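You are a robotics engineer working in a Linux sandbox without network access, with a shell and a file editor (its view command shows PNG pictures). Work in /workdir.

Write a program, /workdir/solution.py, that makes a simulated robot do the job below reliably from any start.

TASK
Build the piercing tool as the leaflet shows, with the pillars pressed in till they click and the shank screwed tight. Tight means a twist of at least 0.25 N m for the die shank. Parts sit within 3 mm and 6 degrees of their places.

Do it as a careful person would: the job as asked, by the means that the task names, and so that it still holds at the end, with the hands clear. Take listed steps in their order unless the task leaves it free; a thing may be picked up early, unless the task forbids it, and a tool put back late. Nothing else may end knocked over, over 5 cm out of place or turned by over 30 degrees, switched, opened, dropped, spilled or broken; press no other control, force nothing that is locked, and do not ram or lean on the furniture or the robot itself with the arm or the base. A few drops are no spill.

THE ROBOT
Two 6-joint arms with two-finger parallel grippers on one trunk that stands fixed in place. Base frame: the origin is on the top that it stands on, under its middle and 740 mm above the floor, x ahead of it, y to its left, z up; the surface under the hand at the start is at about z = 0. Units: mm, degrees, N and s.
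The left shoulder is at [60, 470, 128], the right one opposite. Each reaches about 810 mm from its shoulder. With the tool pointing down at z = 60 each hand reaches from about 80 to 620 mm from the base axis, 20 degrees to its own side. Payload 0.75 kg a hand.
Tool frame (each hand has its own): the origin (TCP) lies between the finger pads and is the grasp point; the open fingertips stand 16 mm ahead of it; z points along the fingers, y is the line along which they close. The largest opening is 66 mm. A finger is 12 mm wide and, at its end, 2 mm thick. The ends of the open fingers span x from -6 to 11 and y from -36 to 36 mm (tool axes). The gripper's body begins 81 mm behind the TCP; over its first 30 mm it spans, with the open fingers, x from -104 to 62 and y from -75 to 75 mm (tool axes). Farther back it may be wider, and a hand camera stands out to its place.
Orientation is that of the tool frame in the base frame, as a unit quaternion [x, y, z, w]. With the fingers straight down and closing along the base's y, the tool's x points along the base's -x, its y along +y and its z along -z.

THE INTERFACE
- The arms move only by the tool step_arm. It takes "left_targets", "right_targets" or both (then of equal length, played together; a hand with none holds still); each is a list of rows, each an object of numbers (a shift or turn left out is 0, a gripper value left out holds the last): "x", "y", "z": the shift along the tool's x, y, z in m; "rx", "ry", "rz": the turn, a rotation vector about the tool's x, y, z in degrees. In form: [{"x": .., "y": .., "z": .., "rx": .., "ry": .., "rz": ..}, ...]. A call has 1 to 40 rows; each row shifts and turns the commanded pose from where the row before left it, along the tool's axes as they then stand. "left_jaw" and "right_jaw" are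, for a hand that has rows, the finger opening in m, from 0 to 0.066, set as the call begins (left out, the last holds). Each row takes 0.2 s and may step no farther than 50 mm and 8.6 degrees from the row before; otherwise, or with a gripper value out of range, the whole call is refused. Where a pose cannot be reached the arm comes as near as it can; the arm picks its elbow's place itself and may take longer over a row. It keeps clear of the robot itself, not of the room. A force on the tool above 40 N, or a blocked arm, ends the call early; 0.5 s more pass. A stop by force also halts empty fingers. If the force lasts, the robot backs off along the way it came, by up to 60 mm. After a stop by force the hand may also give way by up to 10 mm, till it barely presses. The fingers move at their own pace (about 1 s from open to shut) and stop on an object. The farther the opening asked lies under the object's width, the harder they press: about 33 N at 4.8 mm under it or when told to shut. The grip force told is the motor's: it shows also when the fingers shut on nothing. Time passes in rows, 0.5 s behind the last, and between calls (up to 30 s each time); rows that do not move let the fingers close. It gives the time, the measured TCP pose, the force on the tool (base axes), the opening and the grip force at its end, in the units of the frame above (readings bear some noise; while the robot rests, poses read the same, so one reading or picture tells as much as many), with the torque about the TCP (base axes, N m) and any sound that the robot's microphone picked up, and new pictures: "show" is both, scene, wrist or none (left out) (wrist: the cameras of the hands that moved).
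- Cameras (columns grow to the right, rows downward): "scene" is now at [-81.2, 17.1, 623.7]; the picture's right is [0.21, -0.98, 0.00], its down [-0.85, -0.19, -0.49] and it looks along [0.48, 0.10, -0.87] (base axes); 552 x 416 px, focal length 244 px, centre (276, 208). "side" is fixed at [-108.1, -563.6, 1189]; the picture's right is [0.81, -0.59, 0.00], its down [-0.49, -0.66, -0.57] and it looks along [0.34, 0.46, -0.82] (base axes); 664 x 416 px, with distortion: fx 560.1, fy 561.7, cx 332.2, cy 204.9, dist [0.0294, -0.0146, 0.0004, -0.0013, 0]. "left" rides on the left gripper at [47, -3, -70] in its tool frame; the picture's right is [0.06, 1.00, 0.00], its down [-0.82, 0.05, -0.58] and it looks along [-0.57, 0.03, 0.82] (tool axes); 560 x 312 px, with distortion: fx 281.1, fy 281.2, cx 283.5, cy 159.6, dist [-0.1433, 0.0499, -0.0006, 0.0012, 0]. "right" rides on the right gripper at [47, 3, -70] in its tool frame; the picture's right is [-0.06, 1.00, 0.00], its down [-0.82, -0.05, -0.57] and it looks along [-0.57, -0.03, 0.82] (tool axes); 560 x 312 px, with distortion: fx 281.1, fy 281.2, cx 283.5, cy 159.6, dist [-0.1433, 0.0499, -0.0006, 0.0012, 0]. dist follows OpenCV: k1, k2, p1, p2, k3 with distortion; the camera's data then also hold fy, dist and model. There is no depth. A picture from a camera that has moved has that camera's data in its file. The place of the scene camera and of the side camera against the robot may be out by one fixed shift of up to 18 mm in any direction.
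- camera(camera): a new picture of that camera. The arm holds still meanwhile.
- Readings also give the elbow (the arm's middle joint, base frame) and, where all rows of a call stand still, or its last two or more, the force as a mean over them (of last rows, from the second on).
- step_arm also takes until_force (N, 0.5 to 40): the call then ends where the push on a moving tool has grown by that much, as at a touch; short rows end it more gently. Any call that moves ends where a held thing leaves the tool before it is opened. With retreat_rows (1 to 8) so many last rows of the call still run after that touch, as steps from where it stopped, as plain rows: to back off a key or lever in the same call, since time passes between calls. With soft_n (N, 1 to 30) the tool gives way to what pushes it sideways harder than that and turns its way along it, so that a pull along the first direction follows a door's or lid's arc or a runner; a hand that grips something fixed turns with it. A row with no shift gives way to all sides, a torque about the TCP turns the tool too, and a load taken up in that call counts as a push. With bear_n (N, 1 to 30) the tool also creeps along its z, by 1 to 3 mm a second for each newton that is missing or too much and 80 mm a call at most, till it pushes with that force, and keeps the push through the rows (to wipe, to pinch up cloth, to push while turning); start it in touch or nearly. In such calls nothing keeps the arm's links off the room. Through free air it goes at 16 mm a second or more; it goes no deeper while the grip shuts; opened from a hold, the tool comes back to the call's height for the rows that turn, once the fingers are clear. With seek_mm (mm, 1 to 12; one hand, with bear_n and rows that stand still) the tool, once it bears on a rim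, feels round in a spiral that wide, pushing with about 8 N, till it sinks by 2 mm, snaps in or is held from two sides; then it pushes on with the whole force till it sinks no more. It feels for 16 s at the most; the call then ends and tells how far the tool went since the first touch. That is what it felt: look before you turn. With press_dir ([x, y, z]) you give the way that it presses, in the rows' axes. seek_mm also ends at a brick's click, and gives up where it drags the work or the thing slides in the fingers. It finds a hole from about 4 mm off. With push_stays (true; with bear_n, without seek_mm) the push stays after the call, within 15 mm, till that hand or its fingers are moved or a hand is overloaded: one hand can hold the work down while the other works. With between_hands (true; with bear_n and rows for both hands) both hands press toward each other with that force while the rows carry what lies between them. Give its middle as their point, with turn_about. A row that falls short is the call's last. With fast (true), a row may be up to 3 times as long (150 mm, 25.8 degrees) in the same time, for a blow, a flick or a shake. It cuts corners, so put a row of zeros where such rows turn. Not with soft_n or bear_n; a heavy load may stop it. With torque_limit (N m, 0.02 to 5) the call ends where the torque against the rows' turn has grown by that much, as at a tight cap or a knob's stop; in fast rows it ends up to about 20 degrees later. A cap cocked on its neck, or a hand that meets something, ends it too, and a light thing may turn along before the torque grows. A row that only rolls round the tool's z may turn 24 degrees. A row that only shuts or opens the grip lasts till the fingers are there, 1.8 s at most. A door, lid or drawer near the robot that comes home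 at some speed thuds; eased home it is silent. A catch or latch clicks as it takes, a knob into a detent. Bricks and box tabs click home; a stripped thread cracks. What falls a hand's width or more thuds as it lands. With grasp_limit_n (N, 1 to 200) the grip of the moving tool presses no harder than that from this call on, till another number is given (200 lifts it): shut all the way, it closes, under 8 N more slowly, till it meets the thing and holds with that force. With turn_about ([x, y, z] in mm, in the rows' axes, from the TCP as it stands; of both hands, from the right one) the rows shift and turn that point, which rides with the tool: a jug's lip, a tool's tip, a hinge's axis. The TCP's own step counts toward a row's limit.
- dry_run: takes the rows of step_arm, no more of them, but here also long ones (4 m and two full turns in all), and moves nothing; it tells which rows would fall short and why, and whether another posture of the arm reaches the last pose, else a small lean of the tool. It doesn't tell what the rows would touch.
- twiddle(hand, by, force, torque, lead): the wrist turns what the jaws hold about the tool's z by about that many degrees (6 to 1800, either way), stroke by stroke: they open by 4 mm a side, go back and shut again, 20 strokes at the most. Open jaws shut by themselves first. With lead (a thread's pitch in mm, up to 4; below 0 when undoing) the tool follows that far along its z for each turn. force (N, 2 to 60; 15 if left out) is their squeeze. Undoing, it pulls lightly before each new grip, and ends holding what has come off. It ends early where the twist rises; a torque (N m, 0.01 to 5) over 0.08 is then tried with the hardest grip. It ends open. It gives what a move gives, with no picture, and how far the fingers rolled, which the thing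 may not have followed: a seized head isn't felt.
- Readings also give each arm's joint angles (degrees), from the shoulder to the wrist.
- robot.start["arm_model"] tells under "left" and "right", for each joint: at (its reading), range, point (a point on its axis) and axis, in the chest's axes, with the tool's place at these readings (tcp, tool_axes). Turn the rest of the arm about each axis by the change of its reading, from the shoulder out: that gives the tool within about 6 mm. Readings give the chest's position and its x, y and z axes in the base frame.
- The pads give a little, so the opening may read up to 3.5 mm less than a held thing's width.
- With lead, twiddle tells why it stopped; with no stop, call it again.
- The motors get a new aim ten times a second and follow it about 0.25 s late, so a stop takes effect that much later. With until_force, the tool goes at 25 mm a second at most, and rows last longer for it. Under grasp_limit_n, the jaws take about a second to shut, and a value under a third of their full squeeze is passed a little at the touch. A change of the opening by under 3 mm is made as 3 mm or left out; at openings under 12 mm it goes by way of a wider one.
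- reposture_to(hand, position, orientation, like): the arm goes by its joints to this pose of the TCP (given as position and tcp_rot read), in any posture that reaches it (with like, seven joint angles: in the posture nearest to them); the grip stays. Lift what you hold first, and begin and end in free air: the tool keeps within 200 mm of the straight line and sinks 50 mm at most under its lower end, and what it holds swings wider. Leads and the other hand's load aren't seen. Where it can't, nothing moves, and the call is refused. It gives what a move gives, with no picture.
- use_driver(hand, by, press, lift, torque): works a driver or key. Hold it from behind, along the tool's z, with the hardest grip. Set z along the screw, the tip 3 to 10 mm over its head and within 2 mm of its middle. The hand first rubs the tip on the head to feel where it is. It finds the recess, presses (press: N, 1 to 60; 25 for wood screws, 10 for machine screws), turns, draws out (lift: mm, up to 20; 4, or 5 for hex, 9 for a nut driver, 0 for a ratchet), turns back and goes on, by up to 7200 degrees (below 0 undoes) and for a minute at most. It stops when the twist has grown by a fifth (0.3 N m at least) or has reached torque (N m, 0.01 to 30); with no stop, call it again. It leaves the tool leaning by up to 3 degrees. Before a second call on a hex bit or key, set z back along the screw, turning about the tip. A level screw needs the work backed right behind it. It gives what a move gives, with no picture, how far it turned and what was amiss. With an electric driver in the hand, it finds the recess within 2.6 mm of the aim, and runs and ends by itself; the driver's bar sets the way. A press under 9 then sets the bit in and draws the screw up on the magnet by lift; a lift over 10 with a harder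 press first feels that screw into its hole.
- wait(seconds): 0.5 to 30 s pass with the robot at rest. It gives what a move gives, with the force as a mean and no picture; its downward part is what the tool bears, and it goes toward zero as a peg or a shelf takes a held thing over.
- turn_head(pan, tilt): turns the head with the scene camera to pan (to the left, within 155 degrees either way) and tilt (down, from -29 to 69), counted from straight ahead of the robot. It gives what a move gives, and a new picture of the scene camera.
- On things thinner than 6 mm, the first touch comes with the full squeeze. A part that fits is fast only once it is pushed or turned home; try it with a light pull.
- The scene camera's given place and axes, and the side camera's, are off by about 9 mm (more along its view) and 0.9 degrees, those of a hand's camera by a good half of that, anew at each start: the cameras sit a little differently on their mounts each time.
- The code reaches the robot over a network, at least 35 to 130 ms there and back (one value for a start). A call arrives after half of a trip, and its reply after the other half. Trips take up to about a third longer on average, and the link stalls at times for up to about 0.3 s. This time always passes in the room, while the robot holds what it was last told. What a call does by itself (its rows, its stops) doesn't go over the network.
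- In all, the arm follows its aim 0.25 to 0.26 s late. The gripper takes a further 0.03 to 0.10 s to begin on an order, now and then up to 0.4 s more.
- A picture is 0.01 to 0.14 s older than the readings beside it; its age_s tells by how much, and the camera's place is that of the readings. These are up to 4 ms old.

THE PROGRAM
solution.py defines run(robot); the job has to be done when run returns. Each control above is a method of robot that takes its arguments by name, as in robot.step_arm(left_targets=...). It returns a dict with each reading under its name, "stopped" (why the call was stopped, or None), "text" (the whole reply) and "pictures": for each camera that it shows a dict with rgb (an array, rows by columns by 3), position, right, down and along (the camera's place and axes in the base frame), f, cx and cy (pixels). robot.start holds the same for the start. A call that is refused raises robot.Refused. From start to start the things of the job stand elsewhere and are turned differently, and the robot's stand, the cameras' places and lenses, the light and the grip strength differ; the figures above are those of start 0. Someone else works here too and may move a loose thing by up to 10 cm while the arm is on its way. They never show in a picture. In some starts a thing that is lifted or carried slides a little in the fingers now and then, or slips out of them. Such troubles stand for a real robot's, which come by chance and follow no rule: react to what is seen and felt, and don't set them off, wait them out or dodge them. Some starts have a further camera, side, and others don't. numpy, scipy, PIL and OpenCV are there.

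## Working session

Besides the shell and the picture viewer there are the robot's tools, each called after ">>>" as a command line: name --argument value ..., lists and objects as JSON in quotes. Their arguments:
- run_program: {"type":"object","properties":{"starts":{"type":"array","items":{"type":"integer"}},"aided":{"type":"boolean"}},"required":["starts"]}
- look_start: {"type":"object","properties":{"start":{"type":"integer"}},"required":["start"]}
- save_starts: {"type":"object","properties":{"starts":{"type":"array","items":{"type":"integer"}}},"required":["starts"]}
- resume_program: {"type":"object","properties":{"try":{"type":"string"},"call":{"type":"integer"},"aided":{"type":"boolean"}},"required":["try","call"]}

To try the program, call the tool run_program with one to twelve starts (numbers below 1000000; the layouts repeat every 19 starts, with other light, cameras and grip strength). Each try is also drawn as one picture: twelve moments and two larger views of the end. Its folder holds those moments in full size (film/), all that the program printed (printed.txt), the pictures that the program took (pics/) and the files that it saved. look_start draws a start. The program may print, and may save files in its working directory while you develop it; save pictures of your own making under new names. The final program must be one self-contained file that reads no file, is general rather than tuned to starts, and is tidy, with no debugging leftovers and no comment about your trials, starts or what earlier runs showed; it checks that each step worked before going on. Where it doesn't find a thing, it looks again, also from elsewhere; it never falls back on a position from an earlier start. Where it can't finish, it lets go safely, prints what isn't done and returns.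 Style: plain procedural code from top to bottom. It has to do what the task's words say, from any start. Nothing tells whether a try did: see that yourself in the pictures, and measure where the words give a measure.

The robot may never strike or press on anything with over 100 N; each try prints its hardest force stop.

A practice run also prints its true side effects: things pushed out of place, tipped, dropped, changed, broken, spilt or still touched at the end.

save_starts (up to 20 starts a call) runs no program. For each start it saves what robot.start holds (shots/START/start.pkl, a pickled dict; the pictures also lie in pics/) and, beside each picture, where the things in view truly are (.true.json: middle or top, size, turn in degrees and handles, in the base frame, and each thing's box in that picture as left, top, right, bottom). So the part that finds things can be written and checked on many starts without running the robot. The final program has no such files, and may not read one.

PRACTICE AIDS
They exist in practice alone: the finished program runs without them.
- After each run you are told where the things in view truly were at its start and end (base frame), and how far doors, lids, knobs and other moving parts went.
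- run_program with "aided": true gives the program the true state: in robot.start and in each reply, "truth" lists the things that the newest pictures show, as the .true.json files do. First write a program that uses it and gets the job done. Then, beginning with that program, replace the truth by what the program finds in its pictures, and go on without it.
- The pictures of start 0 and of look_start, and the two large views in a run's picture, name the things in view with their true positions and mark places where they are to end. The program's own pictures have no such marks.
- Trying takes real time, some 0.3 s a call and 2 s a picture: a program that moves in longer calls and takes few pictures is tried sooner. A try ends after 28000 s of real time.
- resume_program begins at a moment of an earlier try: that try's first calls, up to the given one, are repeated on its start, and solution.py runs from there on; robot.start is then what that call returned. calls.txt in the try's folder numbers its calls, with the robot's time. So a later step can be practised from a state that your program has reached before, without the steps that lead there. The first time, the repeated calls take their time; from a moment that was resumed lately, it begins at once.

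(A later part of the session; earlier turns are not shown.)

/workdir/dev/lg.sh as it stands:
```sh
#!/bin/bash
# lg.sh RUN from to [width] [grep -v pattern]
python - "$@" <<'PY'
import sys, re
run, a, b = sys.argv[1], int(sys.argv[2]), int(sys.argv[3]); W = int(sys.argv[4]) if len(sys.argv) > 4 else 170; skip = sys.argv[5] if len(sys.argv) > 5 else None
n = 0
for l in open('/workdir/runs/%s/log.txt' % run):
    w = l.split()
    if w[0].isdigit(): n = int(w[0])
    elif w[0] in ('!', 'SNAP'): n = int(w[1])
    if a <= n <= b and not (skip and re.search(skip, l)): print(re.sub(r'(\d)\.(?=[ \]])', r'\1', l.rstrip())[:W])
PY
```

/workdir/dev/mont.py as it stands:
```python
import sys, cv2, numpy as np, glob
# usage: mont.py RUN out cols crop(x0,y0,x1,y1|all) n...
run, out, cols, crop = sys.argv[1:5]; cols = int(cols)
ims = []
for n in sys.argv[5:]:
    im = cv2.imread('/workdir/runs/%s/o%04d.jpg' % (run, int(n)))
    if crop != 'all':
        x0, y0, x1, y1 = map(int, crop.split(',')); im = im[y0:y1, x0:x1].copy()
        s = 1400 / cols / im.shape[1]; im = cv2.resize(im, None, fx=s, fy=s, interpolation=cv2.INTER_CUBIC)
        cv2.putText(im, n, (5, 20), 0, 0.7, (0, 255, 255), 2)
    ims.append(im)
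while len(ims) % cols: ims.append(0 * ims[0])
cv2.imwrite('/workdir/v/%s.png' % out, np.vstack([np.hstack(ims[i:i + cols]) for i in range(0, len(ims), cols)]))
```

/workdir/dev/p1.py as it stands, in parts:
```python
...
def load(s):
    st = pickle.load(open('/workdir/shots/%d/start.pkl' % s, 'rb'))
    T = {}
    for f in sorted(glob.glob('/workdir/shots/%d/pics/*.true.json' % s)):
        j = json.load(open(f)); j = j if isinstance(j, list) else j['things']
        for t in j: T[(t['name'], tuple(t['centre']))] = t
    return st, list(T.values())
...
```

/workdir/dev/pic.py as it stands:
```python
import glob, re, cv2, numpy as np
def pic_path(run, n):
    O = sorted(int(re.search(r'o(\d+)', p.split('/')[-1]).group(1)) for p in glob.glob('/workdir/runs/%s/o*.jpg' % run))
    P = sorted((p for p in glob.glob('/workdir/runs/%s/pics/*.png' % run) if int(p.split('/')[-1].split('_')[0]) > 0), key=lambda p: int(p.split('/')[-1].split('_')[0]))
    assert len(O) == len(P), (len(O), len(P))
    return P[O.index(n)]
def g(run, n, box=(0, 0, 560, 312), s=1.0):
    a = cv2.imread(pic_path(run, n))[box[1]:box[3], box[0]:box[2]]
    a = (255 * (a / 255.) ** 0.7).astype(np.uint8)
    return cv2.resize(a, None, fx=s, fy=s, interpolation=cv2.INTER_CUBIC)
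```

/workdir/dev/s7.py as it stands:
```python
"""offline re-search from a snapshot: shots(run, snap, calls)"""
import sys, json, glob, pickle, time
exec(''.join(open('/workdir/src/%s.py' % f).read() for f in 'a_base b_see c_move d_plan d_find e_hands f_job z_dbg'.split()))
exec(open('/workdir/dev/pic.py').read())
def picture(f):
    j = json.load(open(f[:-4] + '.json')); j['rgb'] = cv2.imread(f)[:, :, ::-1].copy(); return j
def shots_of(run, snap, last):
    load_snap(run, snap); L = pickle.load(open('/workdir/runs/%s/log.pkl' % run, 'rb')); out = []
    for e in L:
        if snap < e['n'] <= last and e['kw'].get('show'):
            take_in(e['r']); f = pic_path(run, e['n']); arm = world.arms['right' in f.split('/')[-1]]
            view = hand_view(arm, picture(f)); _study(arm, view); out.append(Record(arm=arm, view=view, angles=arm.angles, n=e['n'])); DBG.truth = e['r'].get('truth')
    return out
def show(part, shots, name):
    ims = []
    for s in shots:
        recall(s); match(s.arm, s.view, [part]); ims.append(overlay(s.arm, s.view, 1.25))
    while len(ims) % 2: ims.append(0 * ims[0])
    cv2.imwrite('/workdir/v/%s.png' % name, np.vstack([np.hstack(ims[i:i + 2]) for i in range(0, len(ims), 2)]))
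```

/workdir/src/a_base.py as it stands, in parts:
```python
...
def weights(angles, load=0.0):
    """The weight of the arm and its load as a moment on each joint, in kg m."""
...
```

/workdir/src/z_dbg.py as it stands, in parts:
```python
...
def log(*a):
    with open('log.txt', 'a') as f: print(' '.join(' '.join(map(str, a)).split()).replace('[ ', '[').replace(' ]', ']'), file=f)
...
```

View /workdir/v/m.png

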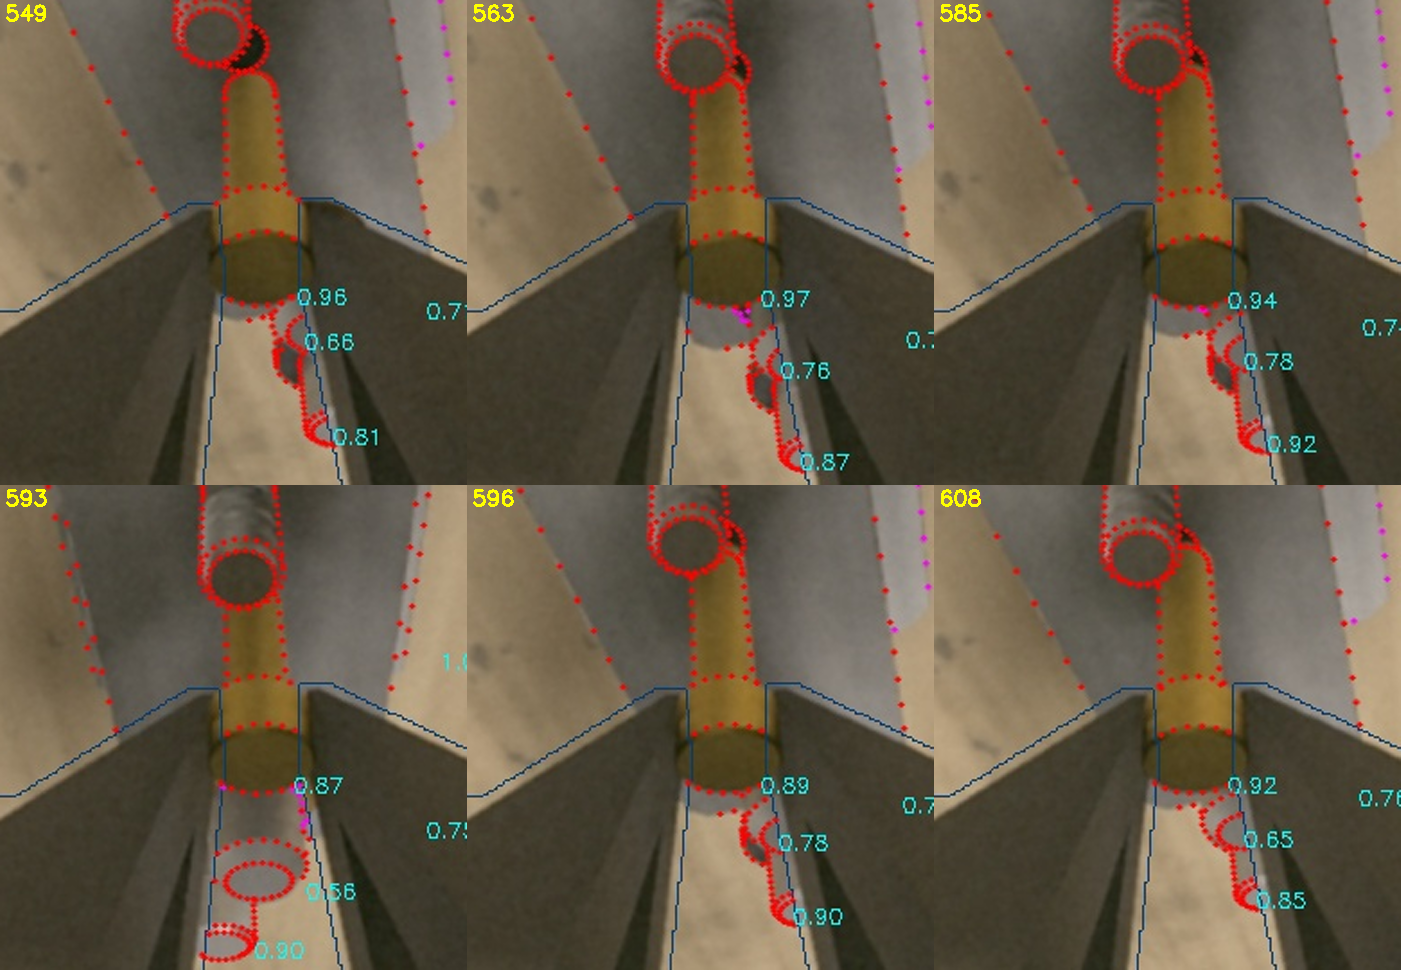

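```bash
cd /workdir; dev/lg.sh 025_start115 47 120 150 | sed 's/ shoe:.*//; s/ rack:.*//; s/ w [0-9.]*//' | cut -c1-120 | grep -v "LOOK l \[[^]]*\]$" | head -75
```

```text
47 r n5 [432 -126 76] miss [0.4 -0.3 1.2] F [1 -1 -2] push -1.0
48 LOOK r [0.1 0.1 0.1 -0 0 -0] err [-260.8 -146.2 0.5] z 31 tilt 0/0.4
49 r n16 miss [0.3 1.3 0.9] F [1 -0 0] foot [-31 -11 38.9] err [-61.4 -23 -0.1] z 39 tilt 0/0.2
50 LOOK r [-0.5 -0.2 -0.2 0.1 0.1 0.1] err [-61.1 -22.4 0.9] z 38 tilt 0/0.2
51 r n3 miss [-0.3 0.3 -0.6] F [1 1 2] foot [-32.2 -11.6 31.4] err [-63.5 -23.6 0.4] z 31 tilt 0/0.3
52 LOOK r [-0.1 0.1 -0.2 -0 0 0] err [-63.5 -23.6 0.2] z 31 tilt 0/0.5
53 r n3 miss [0.6 -0.4 0.7] F [0 -0 0] foot [-31.6 -12.7 28.7] err [-63 -25.7 0.7] z 28 tilt 0/0.3
54 r n2 miss [0.3 -0.4 0.6] F [6 -0 -0] foot [-32 -12.6 28.6] err [-63.4 -25.6 0.6] z 28 tilt 0/0.2
55 r n4 miss [0.5 -0.1 2] F [-0 -0 0] push 0.0 foot [-31.5 -12.4 25] err [-63 -24.4 -0] z 25 tilt 0/0.2
56 r n2 miss [0 -0.1 -1] F [4 -0 1] push 1.0 foot [-32.1 -12 21.5] err [-63.6 -24 0.5] z 21 tilt 0/0.2
57 r n2 miss [-0.1 -0.3 -1.7] F [-0 -0 1] push 1.0 foot [-32.4 -12.2 17.3] err [-63.8 -24.2 0.3] z 17 tilt 0/0.2
58 LOOK r [0.1 0.1 -0.1 0 0 -0] err [-63.8 -24 0.1] z 17 tilt 0/0.3
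threaded
59 r n3 miss [-0.5 -0.3 -1.4] F [2 -1 1] push 1.0 foot [-32.4 -12 11.7] err [-63.9 -24 0.7] z 11 tilt 0/0.2
60 r n2 miss [-0.3 0.1 0.4] F [1 0 6] push 1.0 foot [-32.2 -11.6 10.4] err [-63.7 -23.7 0.4] z 10 tilt 0/0.3
62 r n6 [367 -28 86] miss [0.5 -0.4 -0.6] F [-1 0 -2]
63 r n18 [374 -85 82] miss [-0.6 -1 -1.1] F [4 0 -1]
64 LOOK r [-1.1 -0.9 0.2 -0.1 -0.1 -0.1]
65 r n30 [311 -42 80] miss [1.4 0 -0.2] F [1 -0 1]
66 LOOK r [0.2 0.3 0 -0 -0.1 0]
67 r n13 [332 -79 81] miss [-0.5 1.2 1] F [4 -0 -1]
68 LOOK r [-0.1 -0.1 0.2 0 0.1 -0]
69 r n28 [411 -66 80] miss [0.4 -0.9 -0] F [1 0 1]
70 LOOK r [-0.2 -0.1 -0.1 -0.2 0.1 -0.1]
72 r n48 [320 -1 79] miss [1.2 -0.1 -0.9] F [1 -0 1]
73 LOOK r [0.1 -0 0.2 0 -0.2 0.1]
seat dowel [-0.36 -0.09 8.99] err [-66.8 -24.3 -1.2] z 10 tilt 0/6.8
74 r n30 [365 -28 92] miss [-1.4 -0.2 -0.3] F [-0 0 1]
75 LOOK r [0.6 -0.1 -0.5 -0 0.1 -0.1]
76 r n5 [366 -27 80] miss [-0.3 -0.6 0.5] F [1 -0 1]
77 r n5 [365 -27 75] miss [-0.8 0.7 -1.5] F [1 0 4] push 1.0
78 r n4 [366 -26 76] miss [0.6 0.2 0.6] F [-4 0 0] push 1.0
79 r n4 [366 -26 76] miss [0.4 0.3 0.6] F [2 0 10] push 5.0
80 r n4 [364 -26 75] miss [-0.5 1.3 0.3] F [1 1 14] push 9.0
81 r n4 [364 -26 75] miss [-0.4 1.8 0.4] F [-2 0 17] push 13.0
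82 r n4 [364 -26 75] miss [-0.8 1.7 0.4] F [3 -1 20] push 17.0
84 r n5 [365 -27 92] miss [-0.3 0.2 -0.5] F [-0 1 -2]
pressed []
85 r n18 [373 -89 82] miss [-1.3 1.3 0.1] F [0 0 1]
86 LOOK r [-0.7 -0 0.4 0 -0.1 0.1]
87 r n30 [309 -44 81] miss [-0 1.1 0.3] F [1 -0 1]
88 LOOK r [0.3 0.1 0 0 0 -0.1]
89 r n13 [333 -82 81] miss [-1.1 -1.2 0.5] F [3 1 -0]
90 LOOK r [-0 -0 -0.2 -0 -0 0.1]
91 r n28 [411 -66 81] miss [1.1 -0 0.6] F [0 0 1]
92 LOOK r [-0.3 -0.1 0.1 -0.1 0 -0]
94 r n48 [318 -2 80] miss [0.1 1.2 -0.6] F [1 -0 1]
95 LOOK r [-0.2 0.2 -0 0 -0.1 0.1]
seat dowel [-0.42 -0.13 9] err [-67.8 -24.4 -1.3] z 10 tilt 0/9.1
96 r n30 [366 -27 92] miss [-0.6 -0.6 -0.5] F [1 0 1]
97 LOOK r [0.5 0 -0.3 -0.1 0.1 -0.1]
98 r n5 [366 -27 79] miss [0.1 -0.7 -0.5] F [-0 0 0]
99 r n5 [366 -26 75] miss [0 -0 -0.5] F [-0 1 5] push 1.0
100 r n4 [366 -26 75] miss [0.2 0.1 0.5] F [3 -0 -0] push 1.0
101 r n4 [365 -26 76] miss [-0.5 0.9 0.7] F [-1 0 8] push 5.0
102 r n4 [365 -27 75] miss [-0.9 0.7 0.5] F [-2 0 12] push 9.0
103 r n4 [365 -26 75] miss [-0.6 1 0.4] F [1 -0 19] push 13.0
104 r n4 [365 -26 75] miss [-0.1 1.4 0.3] F [4 -1 22] push 17.0
106 r n5 [366 -27 90] miss [0.2 -0.7 -2.7] F [1 -1 -2]
pressed []
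107 r n18 [374 -90 83] miss [-0 0.2 0.9] F [0 0 1]
108 LOOK r [-0.3 -0.1 0.5 0.1 -0.1 0]
109 r n30 [311 -45 79] miss [0.1 -0.7 -1.8] F [1 -0 1]
110 LOOK r [0 -0.3 -0.3 -0 0 -0.1]
111 r n13 [331 -80 82] miss [-0.3 2.4 0.7] F [4 0 -0]
112 LOOK r [-0 0.1 0 0 -0 0.1]
113 r n29 [411 -69 82] miss [-0.9 -1.8 1] F [0 0 1]
114 LOOK r [0.1 -0.1 0.2 0 0.1 -0]
116 r n48 [320 -3 79] miss [0.8 -0.4 -2] F [1 0 1]
117 LOOK r [-0.2 0.4 0.2 -0 -0.1 0.1]
seat dowel [-0.43 -0.17 9.12] err [-67.9 -24.6 -1.2] z 10 tilt 0/9.4
TROUBLE the dowel does not sit
119 r n7 [315 -0 117] miss [-1.5 0.6 -1] F [-2 0 -1]
SNAP 119 dowel
==== dowel right 0 0.5 t 317.9
```

```bash
cd /workdir; grep -E "^(64|66|68|70|73|86|88|90) LOOK" runs/025_start115/log.txt | grep -o "^[0-9]* LOOK\|shoe:[^ ]*\|dowel:[^ ]*" | tr '\n' ' '; python dev/mont.py 025_start115 m 3 200,60,640,400 64 66 68 70 73 88
```

```text
64 LOOK shoe:0.94/1.8/1.3 dowel:0.50/3.6/3.3 66 LOOK shoe:0.89/1.6/0.9 dowel:0.23/1.8/2.3 68 LOOK shoe:0.96/1.2/0.8 dowel:0.17/1.2/0.8 70 LOOK shoe:0.96/1.5/0.9 dowel:0.11/1.3/0.1 73 LOOK shoe:0.87/1.7/0.8 dowel:0.34/1.9/3.9 dowel:0.89/0.3/0.2 86 LOOK shoe:0.98/1.3/1.0 dowel:0.56/3.0/1.6 88 LOOK shoe:0.96/1.4/0.8 dowel:0.18/2.0/3.8 90 LOOK shoe:0.96/1.2/0.4 dowel:0.24/1.3/0.4 
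```

View /workdir/v/m.png

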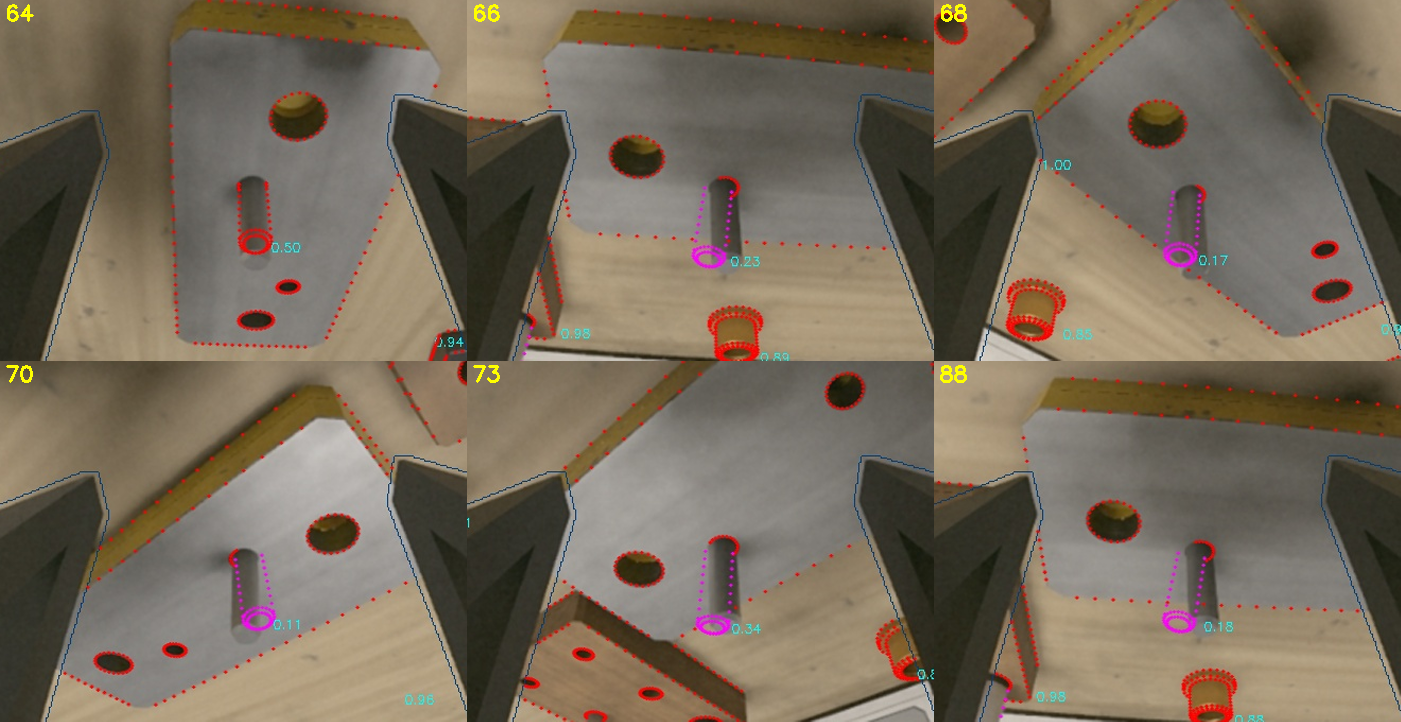

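```bash
cd /workdir; dev/lg.sh 025_start107 488 636 150 | sed 's/ shoe:.*//; s/ rack:.*//; s/ w [0-9.]*//' | cut -c1-130 | grep -v "LOOK . \[[^]]*\]$" | grep -v "F \[[^]]*\]$" | head -100
```

```text
488 l n3 [160 -44 27] miss [-1.9 2.5 -3.6] F [-0 0 -8] push -1.0
489 l n11 [161 -45 27] miss [-0.1 2.7 -3.5] F [4 1 -8] push -2.0
490 l n11 [165 -46 31] miss [0.7 4.6 0.6] F [2 -0 -9] push -4.0
491 LOOK l [-0 -0 0 0 -0 0] err [-1 -1.5 -0] z 13 tilt 2/1.8 yaw 67.0/67.6 plate:0.76/3.4/0.4
492 l n37 miss [-0 2.5 -7] F [8 -0 -6] foot [2.6 0.6 111] err [0.2 0.3 1] z 109 tilt 1/0.9 yaw -1.0/0.0
493 LOOK l [-0.5 -0.1 0.3 0.1 -0.2 0.1] err [0.6 0.2 0.7] z 109 tilt 1/0.8 yaw -1.0/-0.1
494 l n6 miss [-0.1 0.5 2.2] F [6 1 -5] foot [0.6 0.2 97.1] err [0.4 0.1 0.1] z 96 tilt 1/0.7 yaw -1.0/-0.3
495 LOOK l [0.1 0.1 -0.1 0 -0 -0] err [0.1 -0 0] z 96 tilt 1/0.6 yaw -1.0/-0.3
496 l n5 miss [-0.3 0.2 -1.3] F [2 1 -6] foot [0.2 0.3 89.7] err [0 0.2 0.7] z 89 tilt 1/0.6 yaw -1.0/-0.2
497 l n3 miss [-0.3 -0.3 -0.3] F [1 1 -3] push 0.0 foot [-0.4 0.2 85.7] err [0.8 0.7 0.7] z 85 tilt 0/0.2 yaw -1.0/-0.1
498 l n3 miss [-0.4 -0.3 2.9] F [2 -1 6] push 1.0 foot [-0.4 0.2 85.7] err [0.5 -0.1 0.7] z 85 tilt 0/0.3 yaw -1.0/0.0
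499 l n10 miss [-0.3 -0.3 1.5] F [2 -1 3] push 2.5 foot [-0.5 0.1 85.7] err [0.5 -0.1 0.7] z 85 tilt 1/0.8 yaw -1.0/-0.1
seat plate [-0.77 0.04 85.58] err [0.5 0.4 0.6] z 85 tilt 0/0.6 yaw -1.0/-0.0
510 l n5 [389 32 113] miss [-1.5 -0.8 -1] F [-1 -1 -0] push 1.0
511 l n5 [392 29 113] miss [2 -0.7 2.9] F [1 0 7] push 1.0
512 l n5 [391 30 113] miss [1.8 -0.7 3] F [5 1 12] push 5.0
513 l n5 [391 30 113] miss [1.5 -0.6 2.8] F [6 2 16] push 9.0
514 l n5 [392 30 113] miss [1.3 -0.1 3] F [2 2 17] push 13.0
515 l n5 [392 31 113] miss [0.9 -0 3] F [4 2 21] push 17.0
516 l n5 [391 31 113] miss [0.6 0.2 3.2] F [1 3 24] push 21.0
517 l n5 [392 31 113] miss [0.5 0.3 2.9] F [-0 2 26] push 25.0
518 l n5 [391 31 113] miss [0.2 0.1 2.8] F [3 3 31] push 29.0
519 l n5 [391 31 113] miss [0 0 3] F [1 3 31] push 29.0
pressed []
seat plate [-1.06 0.65 85.29] err [0.8 -0.2 0.3] z 85 tilt 0/0.3 yaw 0.0/0.0
529 l n5 [320 2 116] miss [-0.7 -0.6 1.3] F [-1 -1 0] push 1.0
530 l n5 [319 3 112] miss [-1.3 -0.9 -0.9] F [-2 0 10] push 5.0
531 l n5 [319 3 112] miss [-1.1 -0.9 3] F [-2 1 13] push 5.0
532 l n5 [320 3 112] miss [-1.1 -0.7 3] F [-4 1 16] push 9.0
533 l n5 [320 3 112] miss [-1.3 -0.6 2.9] F [-3 2 20] push 13.0
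534 l n5 [320 3 112] miss [-1.2 -0.4 3.2] F [-2 3 23] push 17.0
535 l n5 [320 3 112] miss [-1.2 -0.2 3] F [1 2 28] push 21.0
536 l n5 [320 3 112] miss [-1.2 -0.1 3] F [-1 3 30] push 25.0
537 l n5 [320 3 113] miss [-1.3 0 3.1] F [-2 3 34] push 29.0
pressed []
seat plate [-1.27 0.93 85.57] err [0.6 0 0.6] z 85 tilt 0/0.4 yaw 0.0/0.1
TROUBLE the plate does not sit
SNAP 545 plate
==== plate left 0 1.1 t 1177.5
554 l n6 miss [0.1 1.8 -2.7] F [1 0 -8] push -1.0 foot [0.6 1.2 95.9] err [0.1 0.2 0.9] z 95 tilt 1/0.6 yaw 0.0/0.0
555 l n6 miss [-0.4 2.9 -3.7] F [-1 1 -8] push -1.0 foot [2.5 1.8 105.1] err [0.5 0.2 0.1] z 103 tilt 1/1.2 yaw 0.0/0.0
556 l n4 miss [-1 3.5 -4.3] F [-3 -1 -6] push -1.0 foot [5 2.5 109.6] err [0.6 0.8 0.6] z 107 tilt 1/1.5 yaw 0.0/0.1
557 l n3 miss [-1.2 2.9 -1.5] F [-6 0 -8] push -1.0 foot [6.8 3 112.5] err [-0.2 0.3 0.5] z 110 tilt 1/1.3 yaw 0.0/0.0
558 l n2 miss [-0.5 4 -0.2] F [-5 -1 -8] push -1.0 foot [9.7 2.9 113.7] err [0.6 0.2 0.7] z 111 tilt 1/1.2 yaw 0.0/-0.0
559 LOOK l [0 0.1 0 -0 -0 0] err [0.6 -0.1 0.9] z 111 tilt 1/1.2 yaw 0.0/-0.0
560 l n3 miss [0 2.2 -2.4] F [-6 0 -8] foot [2.3 0.4 115.6] err [0.9 -0.2 0.6] z 114 tilt 0/0.5 yaw 0.0/-0.2
561 LOOK l [-0 0.2 0.1 -0 -0 -0] err [0.8 -0.2 0.5] z 114 tilt 0/0.6 yaw 0.0/-0.2
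562 l n7 miss [-0.1 1.3 -0.3] F [7 1 -6] foot [1.4 0.3 94.7] err [0.3 0.6 0.7] z 94 tilt 1/0.7 yaw 0.0/0.1
563 LOOK l [0.1 -0 -0.1 0 -0 -0] err [0.1 0.5 -0.2] z 94 tilt 1/0.7 yaw 0.0/0.0
564 l n4 miss [-0.6 0.6 -1.7] F [4 1 -5] foot [0.6 0.7 89.3] err [0.4 0.6 0.3] z 88 tilt 1/0.6 yaw 0.0/0.1
565 l n2 miss [-0.4 0.6 -1.8] F [-4 -0 -7] foot [0.6 0.5 89.2] err [0.4 0.4 1.2] z 88 tilt 1/0.6 yaw 0.0/0.1
566 l n2 miss [-0.6 0.6 -1.2] F [-7 -0 -8] foot [0.6 0.8 89.8] err [0.4 0.6 0.8] z 88 tilt 1/0.7 yaw 0.0/0.1
567 l n3 miss [-0 0.7 -1.2] F [3 0 1] push 0.0 foot [0.8 0.1 84.7] err [0.6 0 0.7] z 83 tilt 1/0.6 yaw 0.0/0.1
568 l n3 miss [0 0.8 3] F [-1 -0 1] push 1.0 foot [0.9 0.1 84.7] err [0.7 -0 0.7] z 83 tilt 1/0.6 yaw 0.0/0.1
569 l n10 miss [0.5 0.6 -1.1] F [4 -1 3] push 2.5 foot [0.6 -0.4 82.2] err [1 0.4 0.2] z 82 tilt 0/0.2 yaw 0.0/0.1
570 l n3 miss [0.5 0.4 3] F [4 1 -4] push 1.0 foot [0.5 -0.5 82.1] err [0.8 0.4 0.1] z 82 tilt 0/0.3 yaw 0.0/0.2
571 l n10 miss [0.2 0.4 1.4] F [3 1 -4] push 2.5 foot [0.4 -0.3 82.1] err [0.4 -0.2 0.1] z 82 tilt 0/0.3 yaw 0.0/0.2
seat plate [-0.04 0.04 82.39] err [0 -0.1 0.4] z 82 tilt 0/0.6 yaw 0.0/0.2
583 l n5 [321 2 112] miss [-0.2 -1 -0.4] F [-1 -1 0] push 1.0
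584 l n5 [321 2 109] miss [-0.4 -0.9 0.7] F [-3 -0 3] push 1.0
585 l n5 [321 2 109] miss [-0.4 -0.9 2.5] F [1 1 8] push 1.0
586 l n5 [321 2 107] miss [-0.5 -1.1 1.5] F [1 2 11] push 5.0
587 l n5 [321 2 106] miss [-0.5 -0.9 1.3] F [2 2 14] push 9.0
588 l n4 [321 3 103] miss [-0.7 -0.9 -1.5] F [4 2 15] push 13.0
pressed []
seat plate [0.09 0.08 78.06] err [0.5 0.4 1] z 73 tilt 3/3.2 yaw 0.0/0.2
598 l n5 [391 33 108] miss [-0.6 -0.7 -1.3] F [3 0 2] push 1.0
599 l n5 [391 32 107] miss [-0 -0.8 2.2] F [1 1 7] push 1.0
600 l n5 [392 33 106] miss [0.2 -0 1.9] F [2 0 13] push 5.0
601 l n5 [392 33 106] miss [0 0.1 2.6] F [0 2 14] push 9.0
602 l n5 [392 33 104] miss [0 0.4 1.5] F [1 2 18] push 13.0
603 l n5 [392 34 102] miss [-0.3 0.7 0.7] F [-0 3 19] push 17.0
604 l n5 [392 34 100] miss [-0.6 0.5 1.1] F [2 2 20] push 17.0
605 l n5 [392 34 98] miss [-0.7 0.8 0] F [-0 2 23] push 21.0
pressed []
seat plate [-0.13 0.36 71.65] err [1.2 0.1 0.6] z 69 tilt 2/1.6 yaw 0.0/0.2
618 r n5 [323 7 101] miss [-0.9 -0.2 -1.7] F [6 -0 3] push 1.0
619 r n5 [323 7 100] miss [-0.6 -0.1 2.8] F [-1 1 11] push 1.0
620 r n5 [323 7 100] miss [-0.6 -0.1 3] F [0 1 14] push 5.0
621 r n5 [323 7 100] miss [-0.7 0 2.8] F [1 2 16] push 9.0
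622 r n5 [323 7 97] miss [-0.7 0.1 0.1] F [-1 2 19] push 13.0
623 r n4 [323 7 97] miss [-0.8 0.1 1.3] F [-0 1 19] push 13.0
624 r n4 [323 7 97] miss [-0.7 0.2 1.3] F [2 3 24] push 17.0
625 r n4 [323 7 97] miss [-0.8 0.2 1.3] F [-2 2 23] push 21.0
626 r n4 [323 7 97] miss [-0.8 0.4 1.2] F [-0 2 28] push 25.0
627 r n4 [323 7 97] miss [-0.8 0.5 1.3] F [0 2 34] push 29.0
pressed []
seat plate [-0.12 0.26 69.61] err [0.7 0 0.6] z 69 tilt 0/0.6 yaw 0.0/0.3
SNAP 633 punch
==== punch right 8 1.5 t 1368.2
```

```bash
cd /workdir; for r in runs/025_start* runs/023_start*; do echo ${r##*/} $(grep -E "^seat plate|^==== plate|^TROUBLE" $r/log.txt | sed -n '/==== plate/,$p' | sed -E 's/^seat plate \[([^ ]*) ([^ ]*) ([^ ]*)\].*/(\1,\2,\3)/; s/^==== plate.*/|/; s/^TROUBLE.*/T/' | head -14); done | cut -c1-220 | head -12; dev/lg.sh 025_start113 478 562 150 | sed 's/ shoe:.*//; s/ rack:.*//; s/ w [0-9.]*//' | cut -c1-150 | grep -v "LOOK . \[[^]]*\]$" | grep -v CAND | awk 'NR<16 || NR>38'
```

```text
025_start107 | (-0.77,0.04,85.58) (-1.06,0.65,85.29) (-1.27,0.93,85.57) T | (-0.04,0.04,82.39) (0.09,0.08,78.06) (-0.13,0.36,71.65) (-0.12,0.26,69.61)
025_start108 | (-0.28,0.13,75.84) (0.01,0.37,69.14) T T T T T T T
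025_start109 | | (-0.6,-0.02,81.01) (-0.72,-0.36,72.71) (-0.17,-0.22,69.87)
025_start110 | (0.46,0.04,69.4)
025_start111 | (0.55,0.23,69.41)
025_start112 | (-0.28,-0.04,75.85) (-0.69,-0.08,69.33) T
025_start113 | T | T | (-0.52,-0.38,81.) (-0.27,2.47,69.28) (0.25,2.21,69.67) (0.56,1.26,69.55) T | (0.5,0.04,69.41)
025_start114 | (-0.21,-0.42,75.45) (0.33,-0.22,69.11) T T T
025_start115 | (-0.15,-0.48,75.88) (-0.3,-0.55,69.7) T T T T T T T
025_start116 | (0.15,0.,75.88) (0.19,0.07,69.66)
025_start117 | T T T T T T T
025_start118 | (0.17,-0.14,79.79) (0.48,-0.15,71.12) (0.,-0.23,69.56)
478 l n5 [234 -159 21] miss [-0.5 0.4 1.8] F [-5 -0 1]
479 l n2 [234 -160 22] miss [0.3 -0.1 2] F [-3 1 -0]
480 l n2 [233 -159 18] miss [-0.8 -0.7 -2] F [-0 1 5]
481 l n2 [233 -160 19] miss [0.1 -1 -0.8] F [-6 0 1]
482 l n2 [234 -161 20] miss [0.9 -0.3 0.4] F [0 -1 -1]
484 l n6 [233 -161 25] miss [0.5 -1.5 -7.2] F [1 -0 -9] push -1.0
485 l n4 [232 -161 26] miss [0.6 -1.8 -6.9] F [4 -1 -9] push -1.0
486 l n12 [232 -162 29] miss [1.6 -1.5 -3.7] F [3 1 -9] push -2.0
487 l n11 [231 -164 33] miss [2.4 -3.2 0.3] F [5 1 -8] push -2.0
488 LOOK l [-0.2 0.1 0 -0 -0 0] err [-298.8 416.4 -0.5] z 12 tilt 2/1.8 yaw -14.0/-13.9 plate:0.80/2.9/0.6 punch:0.77/2.0/0.6
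! 489 step_arm {'stopped': 'stopped in row 7 (left hand): the arm was blocked; the commanded pose is now the measured one'}
490 l n25 [224 -150 44] miss [154.1 -194.4 -93.6] F [-0 -0 -6]
TROUBLE the left arm was stopped on its way
491 l n4 [222 -148 20] miss [-0.6 -0.4 -32.5] F [19 -0 -5] push -1.0
492 l n14 [220 -152 20] miss [2.1 -2.9 -13] F [13 -0 -7] push -2.0
520 r n7 [130 -241 200] miss [-1.1 -0.2 0.1] F [2 -1 1]
522 r n16 [219 -183 63] miss [1.3 -0.3 -1.2] F [0 1 1]
524 r n29 [160 -158 64] miss [0.5 -0.5 -0.6] F [0 0 2]
526 r n12 [176 -202 86] miss [0 -0.1 -0.5] F [2 0 -1]
FIND plate 4 (False, array([207., -127]), np.float64(101.0))
==== plate left 16 2.8 t 1175.9
528 r n20 [320 -427 260] miss [0.1 3.1 0.4] F [-0 0 -1]
529 l n29 [204 -106 90] miss [-0.4 0.2 -3.1] F [1 0 1]
531 l n4 [204 -115 62] miss [-1.2 -0.1 -1.6] F [-6 -0 -0]
533 l n8 [207 -126 24] miss [-0.5 0.2 -1.1] F [-5 -1 -1]
534 LOOK l [0.3 -0.1 -0.1 0 0 0] plate:0.80/1.3/1.0 punch:0.90/0.6/0.7
535 l n4 [207 -129 18] miss [0.8 -0.2 -0.9] F [-6 0 0]
537 l n6 [206 -131 28] miss [0.5 -1.3 -3.6] F [1 -0 -9] push -1.0
538 l n3 [207 -131 30] miss [1.3 -0.2 -1.2] F [-0 0 -9] push -1.0
539 l n2 [207 -132 30] miss [2 -0.9 -1.6] F [8 1 -8] push -1.0
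540 l n10 [206 -133 33] miss [1.2 -2.2 1] F [5 0 -7] push -2.0
541 LOOK l [0 0.2 0.2 -0 0 0] err [-215.3 434.7 -0.1] z 13 tilt 1/1.4 yaw -13.0/-12.5 plate:0.78/3.0/0.7 punch:0.94/0.9/1.2
! 542 step_arm {'stopped': 'stopped in row 8 (left hand): the arm was blocked; the commanded pose is now the measured one'}
543 l n24 [200 -120 74] miss [122.7 -203.8 -63.1] F [-5 -0 -7]
TROUBLE the left arm was stopped on its way
! 544 step_arm {'stopped': 'stopped in row 5 (left hand): the arm was blocked; the commanded pose is now the measured one'}
545 l n4 [195 -117 34] miss [-3.2 -3.4 -47.7] F [-0 -1 -7] push -1.0
546 l n14 [194 -121 49] miss [3.8 -2.1 1.6] F [8 1 -7] push -2.0
547 l n14 [195 -122 64] miss [1.9 -1 1.8] F [-1 1 -8] push -2.0
548 l n14 [194 -123 79] miss [2 -2.3 2.6] F [-0 1 -9] push -2.0
549 l n11 [194 -125 87] miss [2.3 -1.1 4.6] F [-7 1 -8] push -2.0
550 LOOK l [-0.2 -0.3 0 0 -0 0.1] err [-191.1 450.3 -0.3] z 66 tilt 2/1.6 yaw -12.0/-12.5
551 l n32 [108 -42 31] miss [0.1 -1.6 -1.7] F [1 0 -5]
552 LOOK l [-1.1 0.3 0 -0.1 0.1 -0.1] err [27.2 539.9 0.3] z 12 tilt 0/0.4 yaw -24.0/-23.6 plate:0.77/0.7/0.2 shank:0.66/2.6/1.5 punch:0.87/1.0/1.5
553 l n6 [111 -42 23] miss [0.2 1.3 -0.4] F [1 1 -5]
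554 l n4 [111 -43 19] miss [0.5 -0.1 0.2] F [-1 -0 0] push 0.0
556 l n7 [113 -32 65] miss [0.7 0.7 3.7] F [3 0 -1]
557 LOOK l [-0.1 0.2 -0 0.1 0.1 -0.1] plate:0.93/4.1/1.1 shank:0.74/1.4/0.8 punch:0.84/0.5/1.4
559 l n6 [115 -21 105] miss [0.9 1.4 1] F [0 -0 -2]
SNAP 559 plate
==== plate left 0 1.7 t 1248.7
560 l n9 [112 -44 94] miss [-0.1 0.7 -0.4] F [-5 0 -1]
561 LOOK l [-0.2 -0.2 -0.2 0 -0 0] plate:0.93/1.3/1.6 shank:0.79/0.9/0.3 punch:0.67/0.5/1.1
562 l n4 [112 -43 63] miss [-0.5 0.5 -0.2] F [1 0 1]
```

```bash
cd /workdir; cat > dev/s8.py <<'E'
exec(open('/workdir/dev/s7.py').read())
L = pickle.load(open('/workdir/runs/025_start113/log.pkl', 'rb'))
for e in L:
    if e['n'] in (484,485,486,487,489,490,491,492,540,542,543,544,545,546) :
        r=e['r']; print(e['n'], e['call'], r['left_position'], r['left_joint angles'], r['left_wrist_force'], r['time'], e.get('q',np.zeros(1)).round(1), e.get('aim',np.zeros(1)).round(1))
        if 'path' in e and e['n'] in(490,543): print(e['path'][:10].round(1), weights(e['path'][:10],0.5)[:,1:3].round(2).T)
print()
for d in sorted(glob.glob('/workdir/runs/02[135]_start*')):
    L = pickle.load(open(d+'/log.pkl', 'rb'))
    best=None
    for e in L:
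        if e.get('load',0)>0.15:
            w=weights(e['path'],e['load'])
            i=w[:,1].argmax()
            if best is None or w[i,1]>best[0]: best=(w[i,1],w[i,2],e['held'],e['n'],e['path'][i].round())
    if best and best[0]>1.1: print(d[-12:], best, [e['n'] for e in L if 'blocked' in str(e['r'].get('stopped'))])
E
python dev/s8.py
```

```text
484 step_arm [237.2, -156.6, 30.9] [71.9, 53.5, 0.0, 45.1, 8.7, 58.6, -9.1] [-0.1, -0.9, -9.2] 1052.6 [-71.9  64.8  33.8  -8.7  58.7   9.1] [-71.8  61.   32.1  -8.7  58.3   8.9]
485 step_arm [236.7, -156.8, 31.9] [71.9, 53.5, 0.0, 45.1, 9.0, 58.7, -9.1] [-0.2, -3.8, -8.7] 1054.2 [-71.9  64.7  34.   -8.9  58.6   9. ] [-71.5  60.9  32.1  -9.2  58.3   9.3]
486 step_arm [236.6, -157.7, 35.2] [71.8, 53.4, 0.0, 44.8, 9.7, 58.9, -9.5] [1.6, -2.7, -9.0] 1057.4 [-71.8  64.6  33.6  -9.6  58.9   9.6] [-71.5  60.6  32.4  -9.3  57.9   9.4]
487 step_arm [235.0, -159.6, 39.2] [72.0, 53.3, 0.0, 44.3, 9.4, 59.1, -9.0] [2.6, -4.3, -7.7] 1060.4 [-72.   64.5  33.1  -9.5  59.1   9. ] [-72.1  60.7  32.7  -9.3  57.8   8.8]
489 step_arm [226.5, -144.1, 51.3] [72.0, 53.2, 0.0, 40.7, 9.6, 68.6, -7.6] [0.0, -1.5, -5.6] 1063.4 [0.] [0.]
490 reposture_to [226.8, -145.5, 50.8] [72.0, 53.3, 0.0, 40.8, 9.7, 68.0, -7.5] [-0.4, -0.1, -6.4] 1064.1 [-72.   64.5  29.6  -9.8  68.    7.5] [-71.9  62.4  28.7 -10.2  67.5   7.5]
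[[-72.   64.1  32.7  -9.5  59.8   8.9]
 [-72.   62.9  32.2  -9.4  61.5   8.7]
 [-72.   61.3  31.4  -9.3  63.9   8.5]
 [-72.   59.4  30.5  -9.2  66.7   8.3]
 [-72.   57.5  29.6  -9.1  69.5   8. ]
 [-72.   55.9  28.9  -9.   71.9   7.8]
 [-71.9  54.7  28.3  -8.9  73.6   7.7]
 [-71.9  54.3  28.1  -8.9  74.2   7.6]
 [-71.6  53.9  28.8  -8.9  74.    7.8]
 [-70.7  52.7  30.6  -9.1  73.3   8.2]] [[1.33 1.32 1.31 1.3  1.29 1.27 1.26 1.26 1.25 1.24]
 [0.59 0.59 0.59 0.6  0.59 0.59 0.59 0.59 0.59 0.59]]
491 step_arm [226.2, -144.1, 25.6] [72.7, 51.3, 0.0, 49.9, 8.1, 58.4, -6.9] [5.5, -18.6, -5.3] 1065.7 [-72.7  62.5  38.6  -8.   58.4   6.8] [-73.   55.9  38.6  -7.9  57.7   6.6]
492 step_arm [225.1, -147.4, 25.5] [72.9, 50.4, 0.0, 52.0, 8.3, 55.1, -7.3] [3.3, -12.3, -7.2] 1069.2 [-72.9  61.7  40.8  -8.3  55.1   7.3] [-73.   56.8  40.1  -8.1  54.7   7.4]
540 step_arm [208.7, -128.7, 38.6] [74.2, 48.9, 0.0, 50.8, 6.2, 64.1, -4.1] [1.4, -4.3, -7.2] 1206.8 [-74.2  60.1  39.6  -6.2  64.1   4.2] [-74.4  56.8  38.2  -6.2  63.9   4.3]
542 step_arm [202.8, -115.8, 81.1] [74.2, 48.5, 0.0, 42.7, 6.4, 77.8, -3.7] [0.5, -0.2, -6.0] 1210.1 [0.] [0.]
543 reposture_to [201.2, -115.7, 80.2] [74.2, 48.5, 0.0, 42.9, 6.9, 77.6, -3.7] [-1.5, 5.0, -7.1] 1210.8 [-74.2  59.7  31.6  -6.9  77.7   3.6] [-74.1  57.5  30.6  -6.9  77.    3.6]
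[[-74.2  59.8  39.1  -6.2  64.9   4.1]
 [-74.2  59.   37.8  -6.2  67.    4. ]
 [-74.2  57.9  36.   -6.2  69.9   4. ]
 [-74.2  56.7  33.8  -6.2  73.3   3.9]
 [-74.2  55.4  31.7  -6.1  76.7   3.8]
 [-74.2  54.3  29.9  -6.1  79.6   3.7]
 [-74.2  53.6  28.6  -6.1  81.7   3.6]
 [-74.2  53.3  28.1  -6.1  82.5   3.6]
 [-73.7  52.9  28.8  -6.1  82.3   3.8]
 [-72.5  51.7  30.7  -6.2  81.5   4.4]] [[1.28 1.27 1.27 1.26 1.25 1.24 1.23 1.23 1.22 1.21]
 [0.57 0.57 0.57 0.57 0.57 0.57 0.57 0.57 0.57 0.57]]
544 step_arm [198.2, -112.7, 40.5] [74.8, 48.5, 0.0, 50.4, 5.8, 70.1, -2.7] [0.7, -2.5, -5.2] 1212.5 [0.] [0.]
545 reposture_to [196.7, -113.2, 40.7] [74.8, 48.5, 0.0, 50.5, 6.4, 70.0, -2.8] [-1.1, 0.1, -7.0] 1213.3 [-74.8  59.7  39.3  -6.5  70.    2.7] [-74.7  57.5  38.5  -6.4  69.4   2.7]
546 step_arm [197.0, -117.0, 54.9] [75.2, 44.6, 0.0, 55.7, 5.6, 64.0, -2.6] [3.1, -7.2, -6.9] 1216.9 [-75.2  55.8  44.4  -5.7  64.    2.6] [-75.3  52.1  44.1  -5.7  63.5   2.4]
Traceback (most recent call last):
  File "/workdir/dev/s8.py", line 9, in <module>
    L = pickle.load(open(d+'/log.pkl', 'rb'))
                    ~~~~^^^^^^^^^^^^^^^^^^^^
FileNotFoundError: [Errno 2] No such file or directory: '/workdir/runs/021_start100/log.pkl'
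```

```bash
cd /workdir; cat > dev/s8.py <<'E'
exec(open('/workdir/dev/s7.py').read())
import os
for d in sorted(glob.glob('/workdir/runs/02[135]_start*')):
    if not os.path.exists(d+'/log.pkl'): continue
    L = pickle.load(open(d+'/log.pkl', 'rb'))
    best=None
    for e in L:
        if e.get('load',0)>0.15 and e['q0'][1]-e['goal'][1]>3:
            w=weights(e['q0'],e['load'])
            if best is None or w[1]>best[0]: best=(round(float(w[1]),2),round(float(w[2]),2),e['held'],e['n'],e['q0'][1:3].round(), (e['q']-e['goal'])[1].round(1))
    if best and best[0]>1.05: print(d[-12:], best, [e['n'] for e in L if 'blocked' in str(e['r'].get('stopped'))])
E
python dev/s8.py
```

```text
023_start109 (1.25, 0.53, 'block', 224, array([64., 31.]), np.float64(0.0)) []
023_start114 (1.1, 0.48, 'pillar', 380, array([59., 33.]), np.float64(0.2)) []
023_start117 (1.07, 0.45, 'pillar', 276, array([58., 31.]), np.float64(-0.1)) []
025_start109 (1.12, 0.47, 'shank', 684, array([63., 38.]), np.float64(0.1)) []
025_start112 (1.16, 0.49, 'block', 141, array([56., 47.]), np.float64(-0.0)) []
025_start113 (1.33, 0.59, 'plate', 490, array([65., 33.]), np.float64(36.7)) [489, 497, 499, 542, 544]
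025_start114 (1.1, 0.48, 'pillar', 356, array([59., 33.]), np.float64(0.2)) []
025_start117 (1.08, 0.45, 'pillar', 319, array([59., 30.]), np.float64(0.7)) []
```

```bash
cd /workdir; dev/lg.sh 025_start113 572 650 170 | sed 's/ shoe:.*//; s/ rack:.*//; s/ w [0-9.]*//' | cut -c1-150 | grep -v "LOOK . \[[^]]*\]$" | grep -v "F \[[^]]*\]$" | head -62
```

```text
572 LOOK l [0 -0.1 0.1 0 0 0.2] err [26.2 538.2 -0.5] z 12 tilt 1/1.0 yaw -23.0/-22.8 plate:0.76/3.3/0.4 shank:0.47/1.1/0.7 punch:0.96/0.6/1.2
573 l n19 miss [-0.7 -1.3 -1.6] F [-0 -0 -8] foot [0.5 1.5 116.5] err [2.5 3.8 0.5] z 116 tilt 0/0.6 yaw 0.0/0.2
574 LOOK l [0.5 -0.7 -0.2 0 -0.1 -0.1] err [2.9 4.5 0.1] z 116 tilt 0/0.5 yaw 0.0/0.3
575 l n7 miss [0.5 -0.4 0.2] F [-0 0 -5] foot [-0.6 0.3 95.2] err [-0.7 0.2 0.2] z 95 tilt 0/0.6 yaw 0.0/0.5
576 LOOK l [0.1 -0.1 -0.2 -0 -0 0.1] err [-0.5 0.2 0.1] z 94 tilt 0/0.5 yaw 0.0/0.4
577 l n4 miss [0.3 -0.2 -0.5] F [2 -1 -5] foot [-0.4 0.1 90.5] err [-0.5 0 0.5] z 90 tilt 0/0.5 yaw 0.0/0.3
578 l n4 miss [-0 -0.4 -1.8] F [5 1 1] push 0.0 foot [-0.1 0.4 84.2] err [0.8 -0.1 0.2] z 83 tilt 1/0.4 yaw 0.0/0.3
579 l n3 miss [0.3 -0.5 2.8] F [-1 1 4] push 1.0 foot [-0.5 0.4 84] err [-0.5 0.3 -0] z 82 tilt 1/0.3 yaw 0.0/0.3
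580 l n10 miss [1 -0.5 1.1] F [2 -1 3] push 2.5 foot [-1.1 0.3 83.6] err [-1 0.2 0.6] z 81 tilt 1/0.6 yaw 0.0/0.3
seat plate [-0.52 -0.38 81] err [0 -8.7 0.5] z 72 tilt 16/13.3 yaw 0.0/-0.1
590 l n5 [380 16 110] miss [-0.4 1 -1.4] F [1 1 3] push 1.0
591 l n5 [380 16 110] miss [-0.3 1 2.8] F [1 1 6] push 1.0
592 l n5 [380 16 110] miss [-0.1 0.9 2.4] F [1 -0 11] push 5.0
593 l n5 [380 16 109] miss [-0.1 0.9 2.8] F [3 -1 15] push 9.0
594 l n5 [380 16 109] miss [-0 1.4 2.8] F [0 -1 17] push 13.0
595 l n5 [380 16 109] miss [-0.2 1.4 2.8] F [2 -1 21] push 17.0
596 l n5 [381 17 108] miss [-0.8 2.5 2.3] F [4 -0 25] push 21.0
597 l n5 [381 18 108] miss [-1.3 3.3 2.4] F [3 -1 28] push 25.0
! 598 step_arm {'stopped': 'stopped in row 7 (left hand): the force on the tool passed its limit at 46 N (the readings are from after the stop); the c
599 l n6 [382 22 99] miss [-3.5 6 -5.7] F [-0 -0 0] push 29.0
pressed []
seat plate [-0.27 2.47 69.28] err [1.2 -0.3 -0] z 69 tilt 0/11.0 yaw 0.0/-0.3
616 l n5 [376 16 98] miss [-1.5 -0.8 -2.6] F [-2 -0 4] push 1.0
617 l n4 [377 16 98] miss [-1.2 -0.7 0.7] F [-7 0 3] push 1.0
618 l n4 [376 15 98] miss [-1.1 -0.8 0.6] F [-1 -2 10] push 5.0
619 l n4 [376 15 98] miss [-1.1 -0.8 0.6] F [3 -1 14] push 9.0
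620 l n4 [376 15 97] miss [-1 -1 0.5] F [4 -1 18] push 13.0
621 l n4 [376 15 97] miss [-0.8 -1.2 0.5] F [3 -2 22] push 17.0
622 l n4 [376 15 97] miss [-0.8 -1.3 0.4] F [4 -3 25] push 21.0
623 l n4 [376 15 97] miss [-0.9 -1.5 0.3] F [2 -2 26] push 25.0
624 l n4 [376 15 97] miss [-0.8 -1.7 0.2] F [6 -2 32] push 29.0
pressed []
seat plate [0.25 2.21 69.67] err [1.6 0.2 0.5] z 69 tilt 0/8.5 yaw 0.0/-0.4
634 l n5 [378 17 98] miss [-0.9 0.2 -1.2] F [1 0 2] push 1.0
635 l n4 [377 16 98] miss [-1 -0 0.9] F [-5 0 2] push 1.0
636 l n4 [377 16 98] miss [-0.8 -0.2 0.7] F [-3 0 7] push 5.0
637 l n4 [377 16 98] miss [-0.6 -0.2 0.6] F [2 -1 12] push 9.0
638 l n4 [377 16 98] miss [-0.7 -0.3 0.6] F [3 -1 17] push 13.0
639 l n4 [377 16 97] miss [-0.7 -0.4 0.5] F [3 -1 21] push 17.0
640 l n4 [377 16 97] miss [-0.7 -0.6 0.4] F [1 -2 21] push 21.0
641 l n4 [377 16 97] miss [-0.8 -0.8 0.3] F [3 -2 28] push 25.0
642 l n4 [377 16 97] miss [-0.7 -1 0.3] F [5 -3 32] push 29.0
pressed []
seat plate [0.56 1.26 69.55] err [1.9 1 0.5] z 69 tilt 0/2.7 yaw 0.0/-0.4
TROUBLE the plate does not sit
SNAP 648 plate
==== plate left 0 0.5 t 1454.9
```

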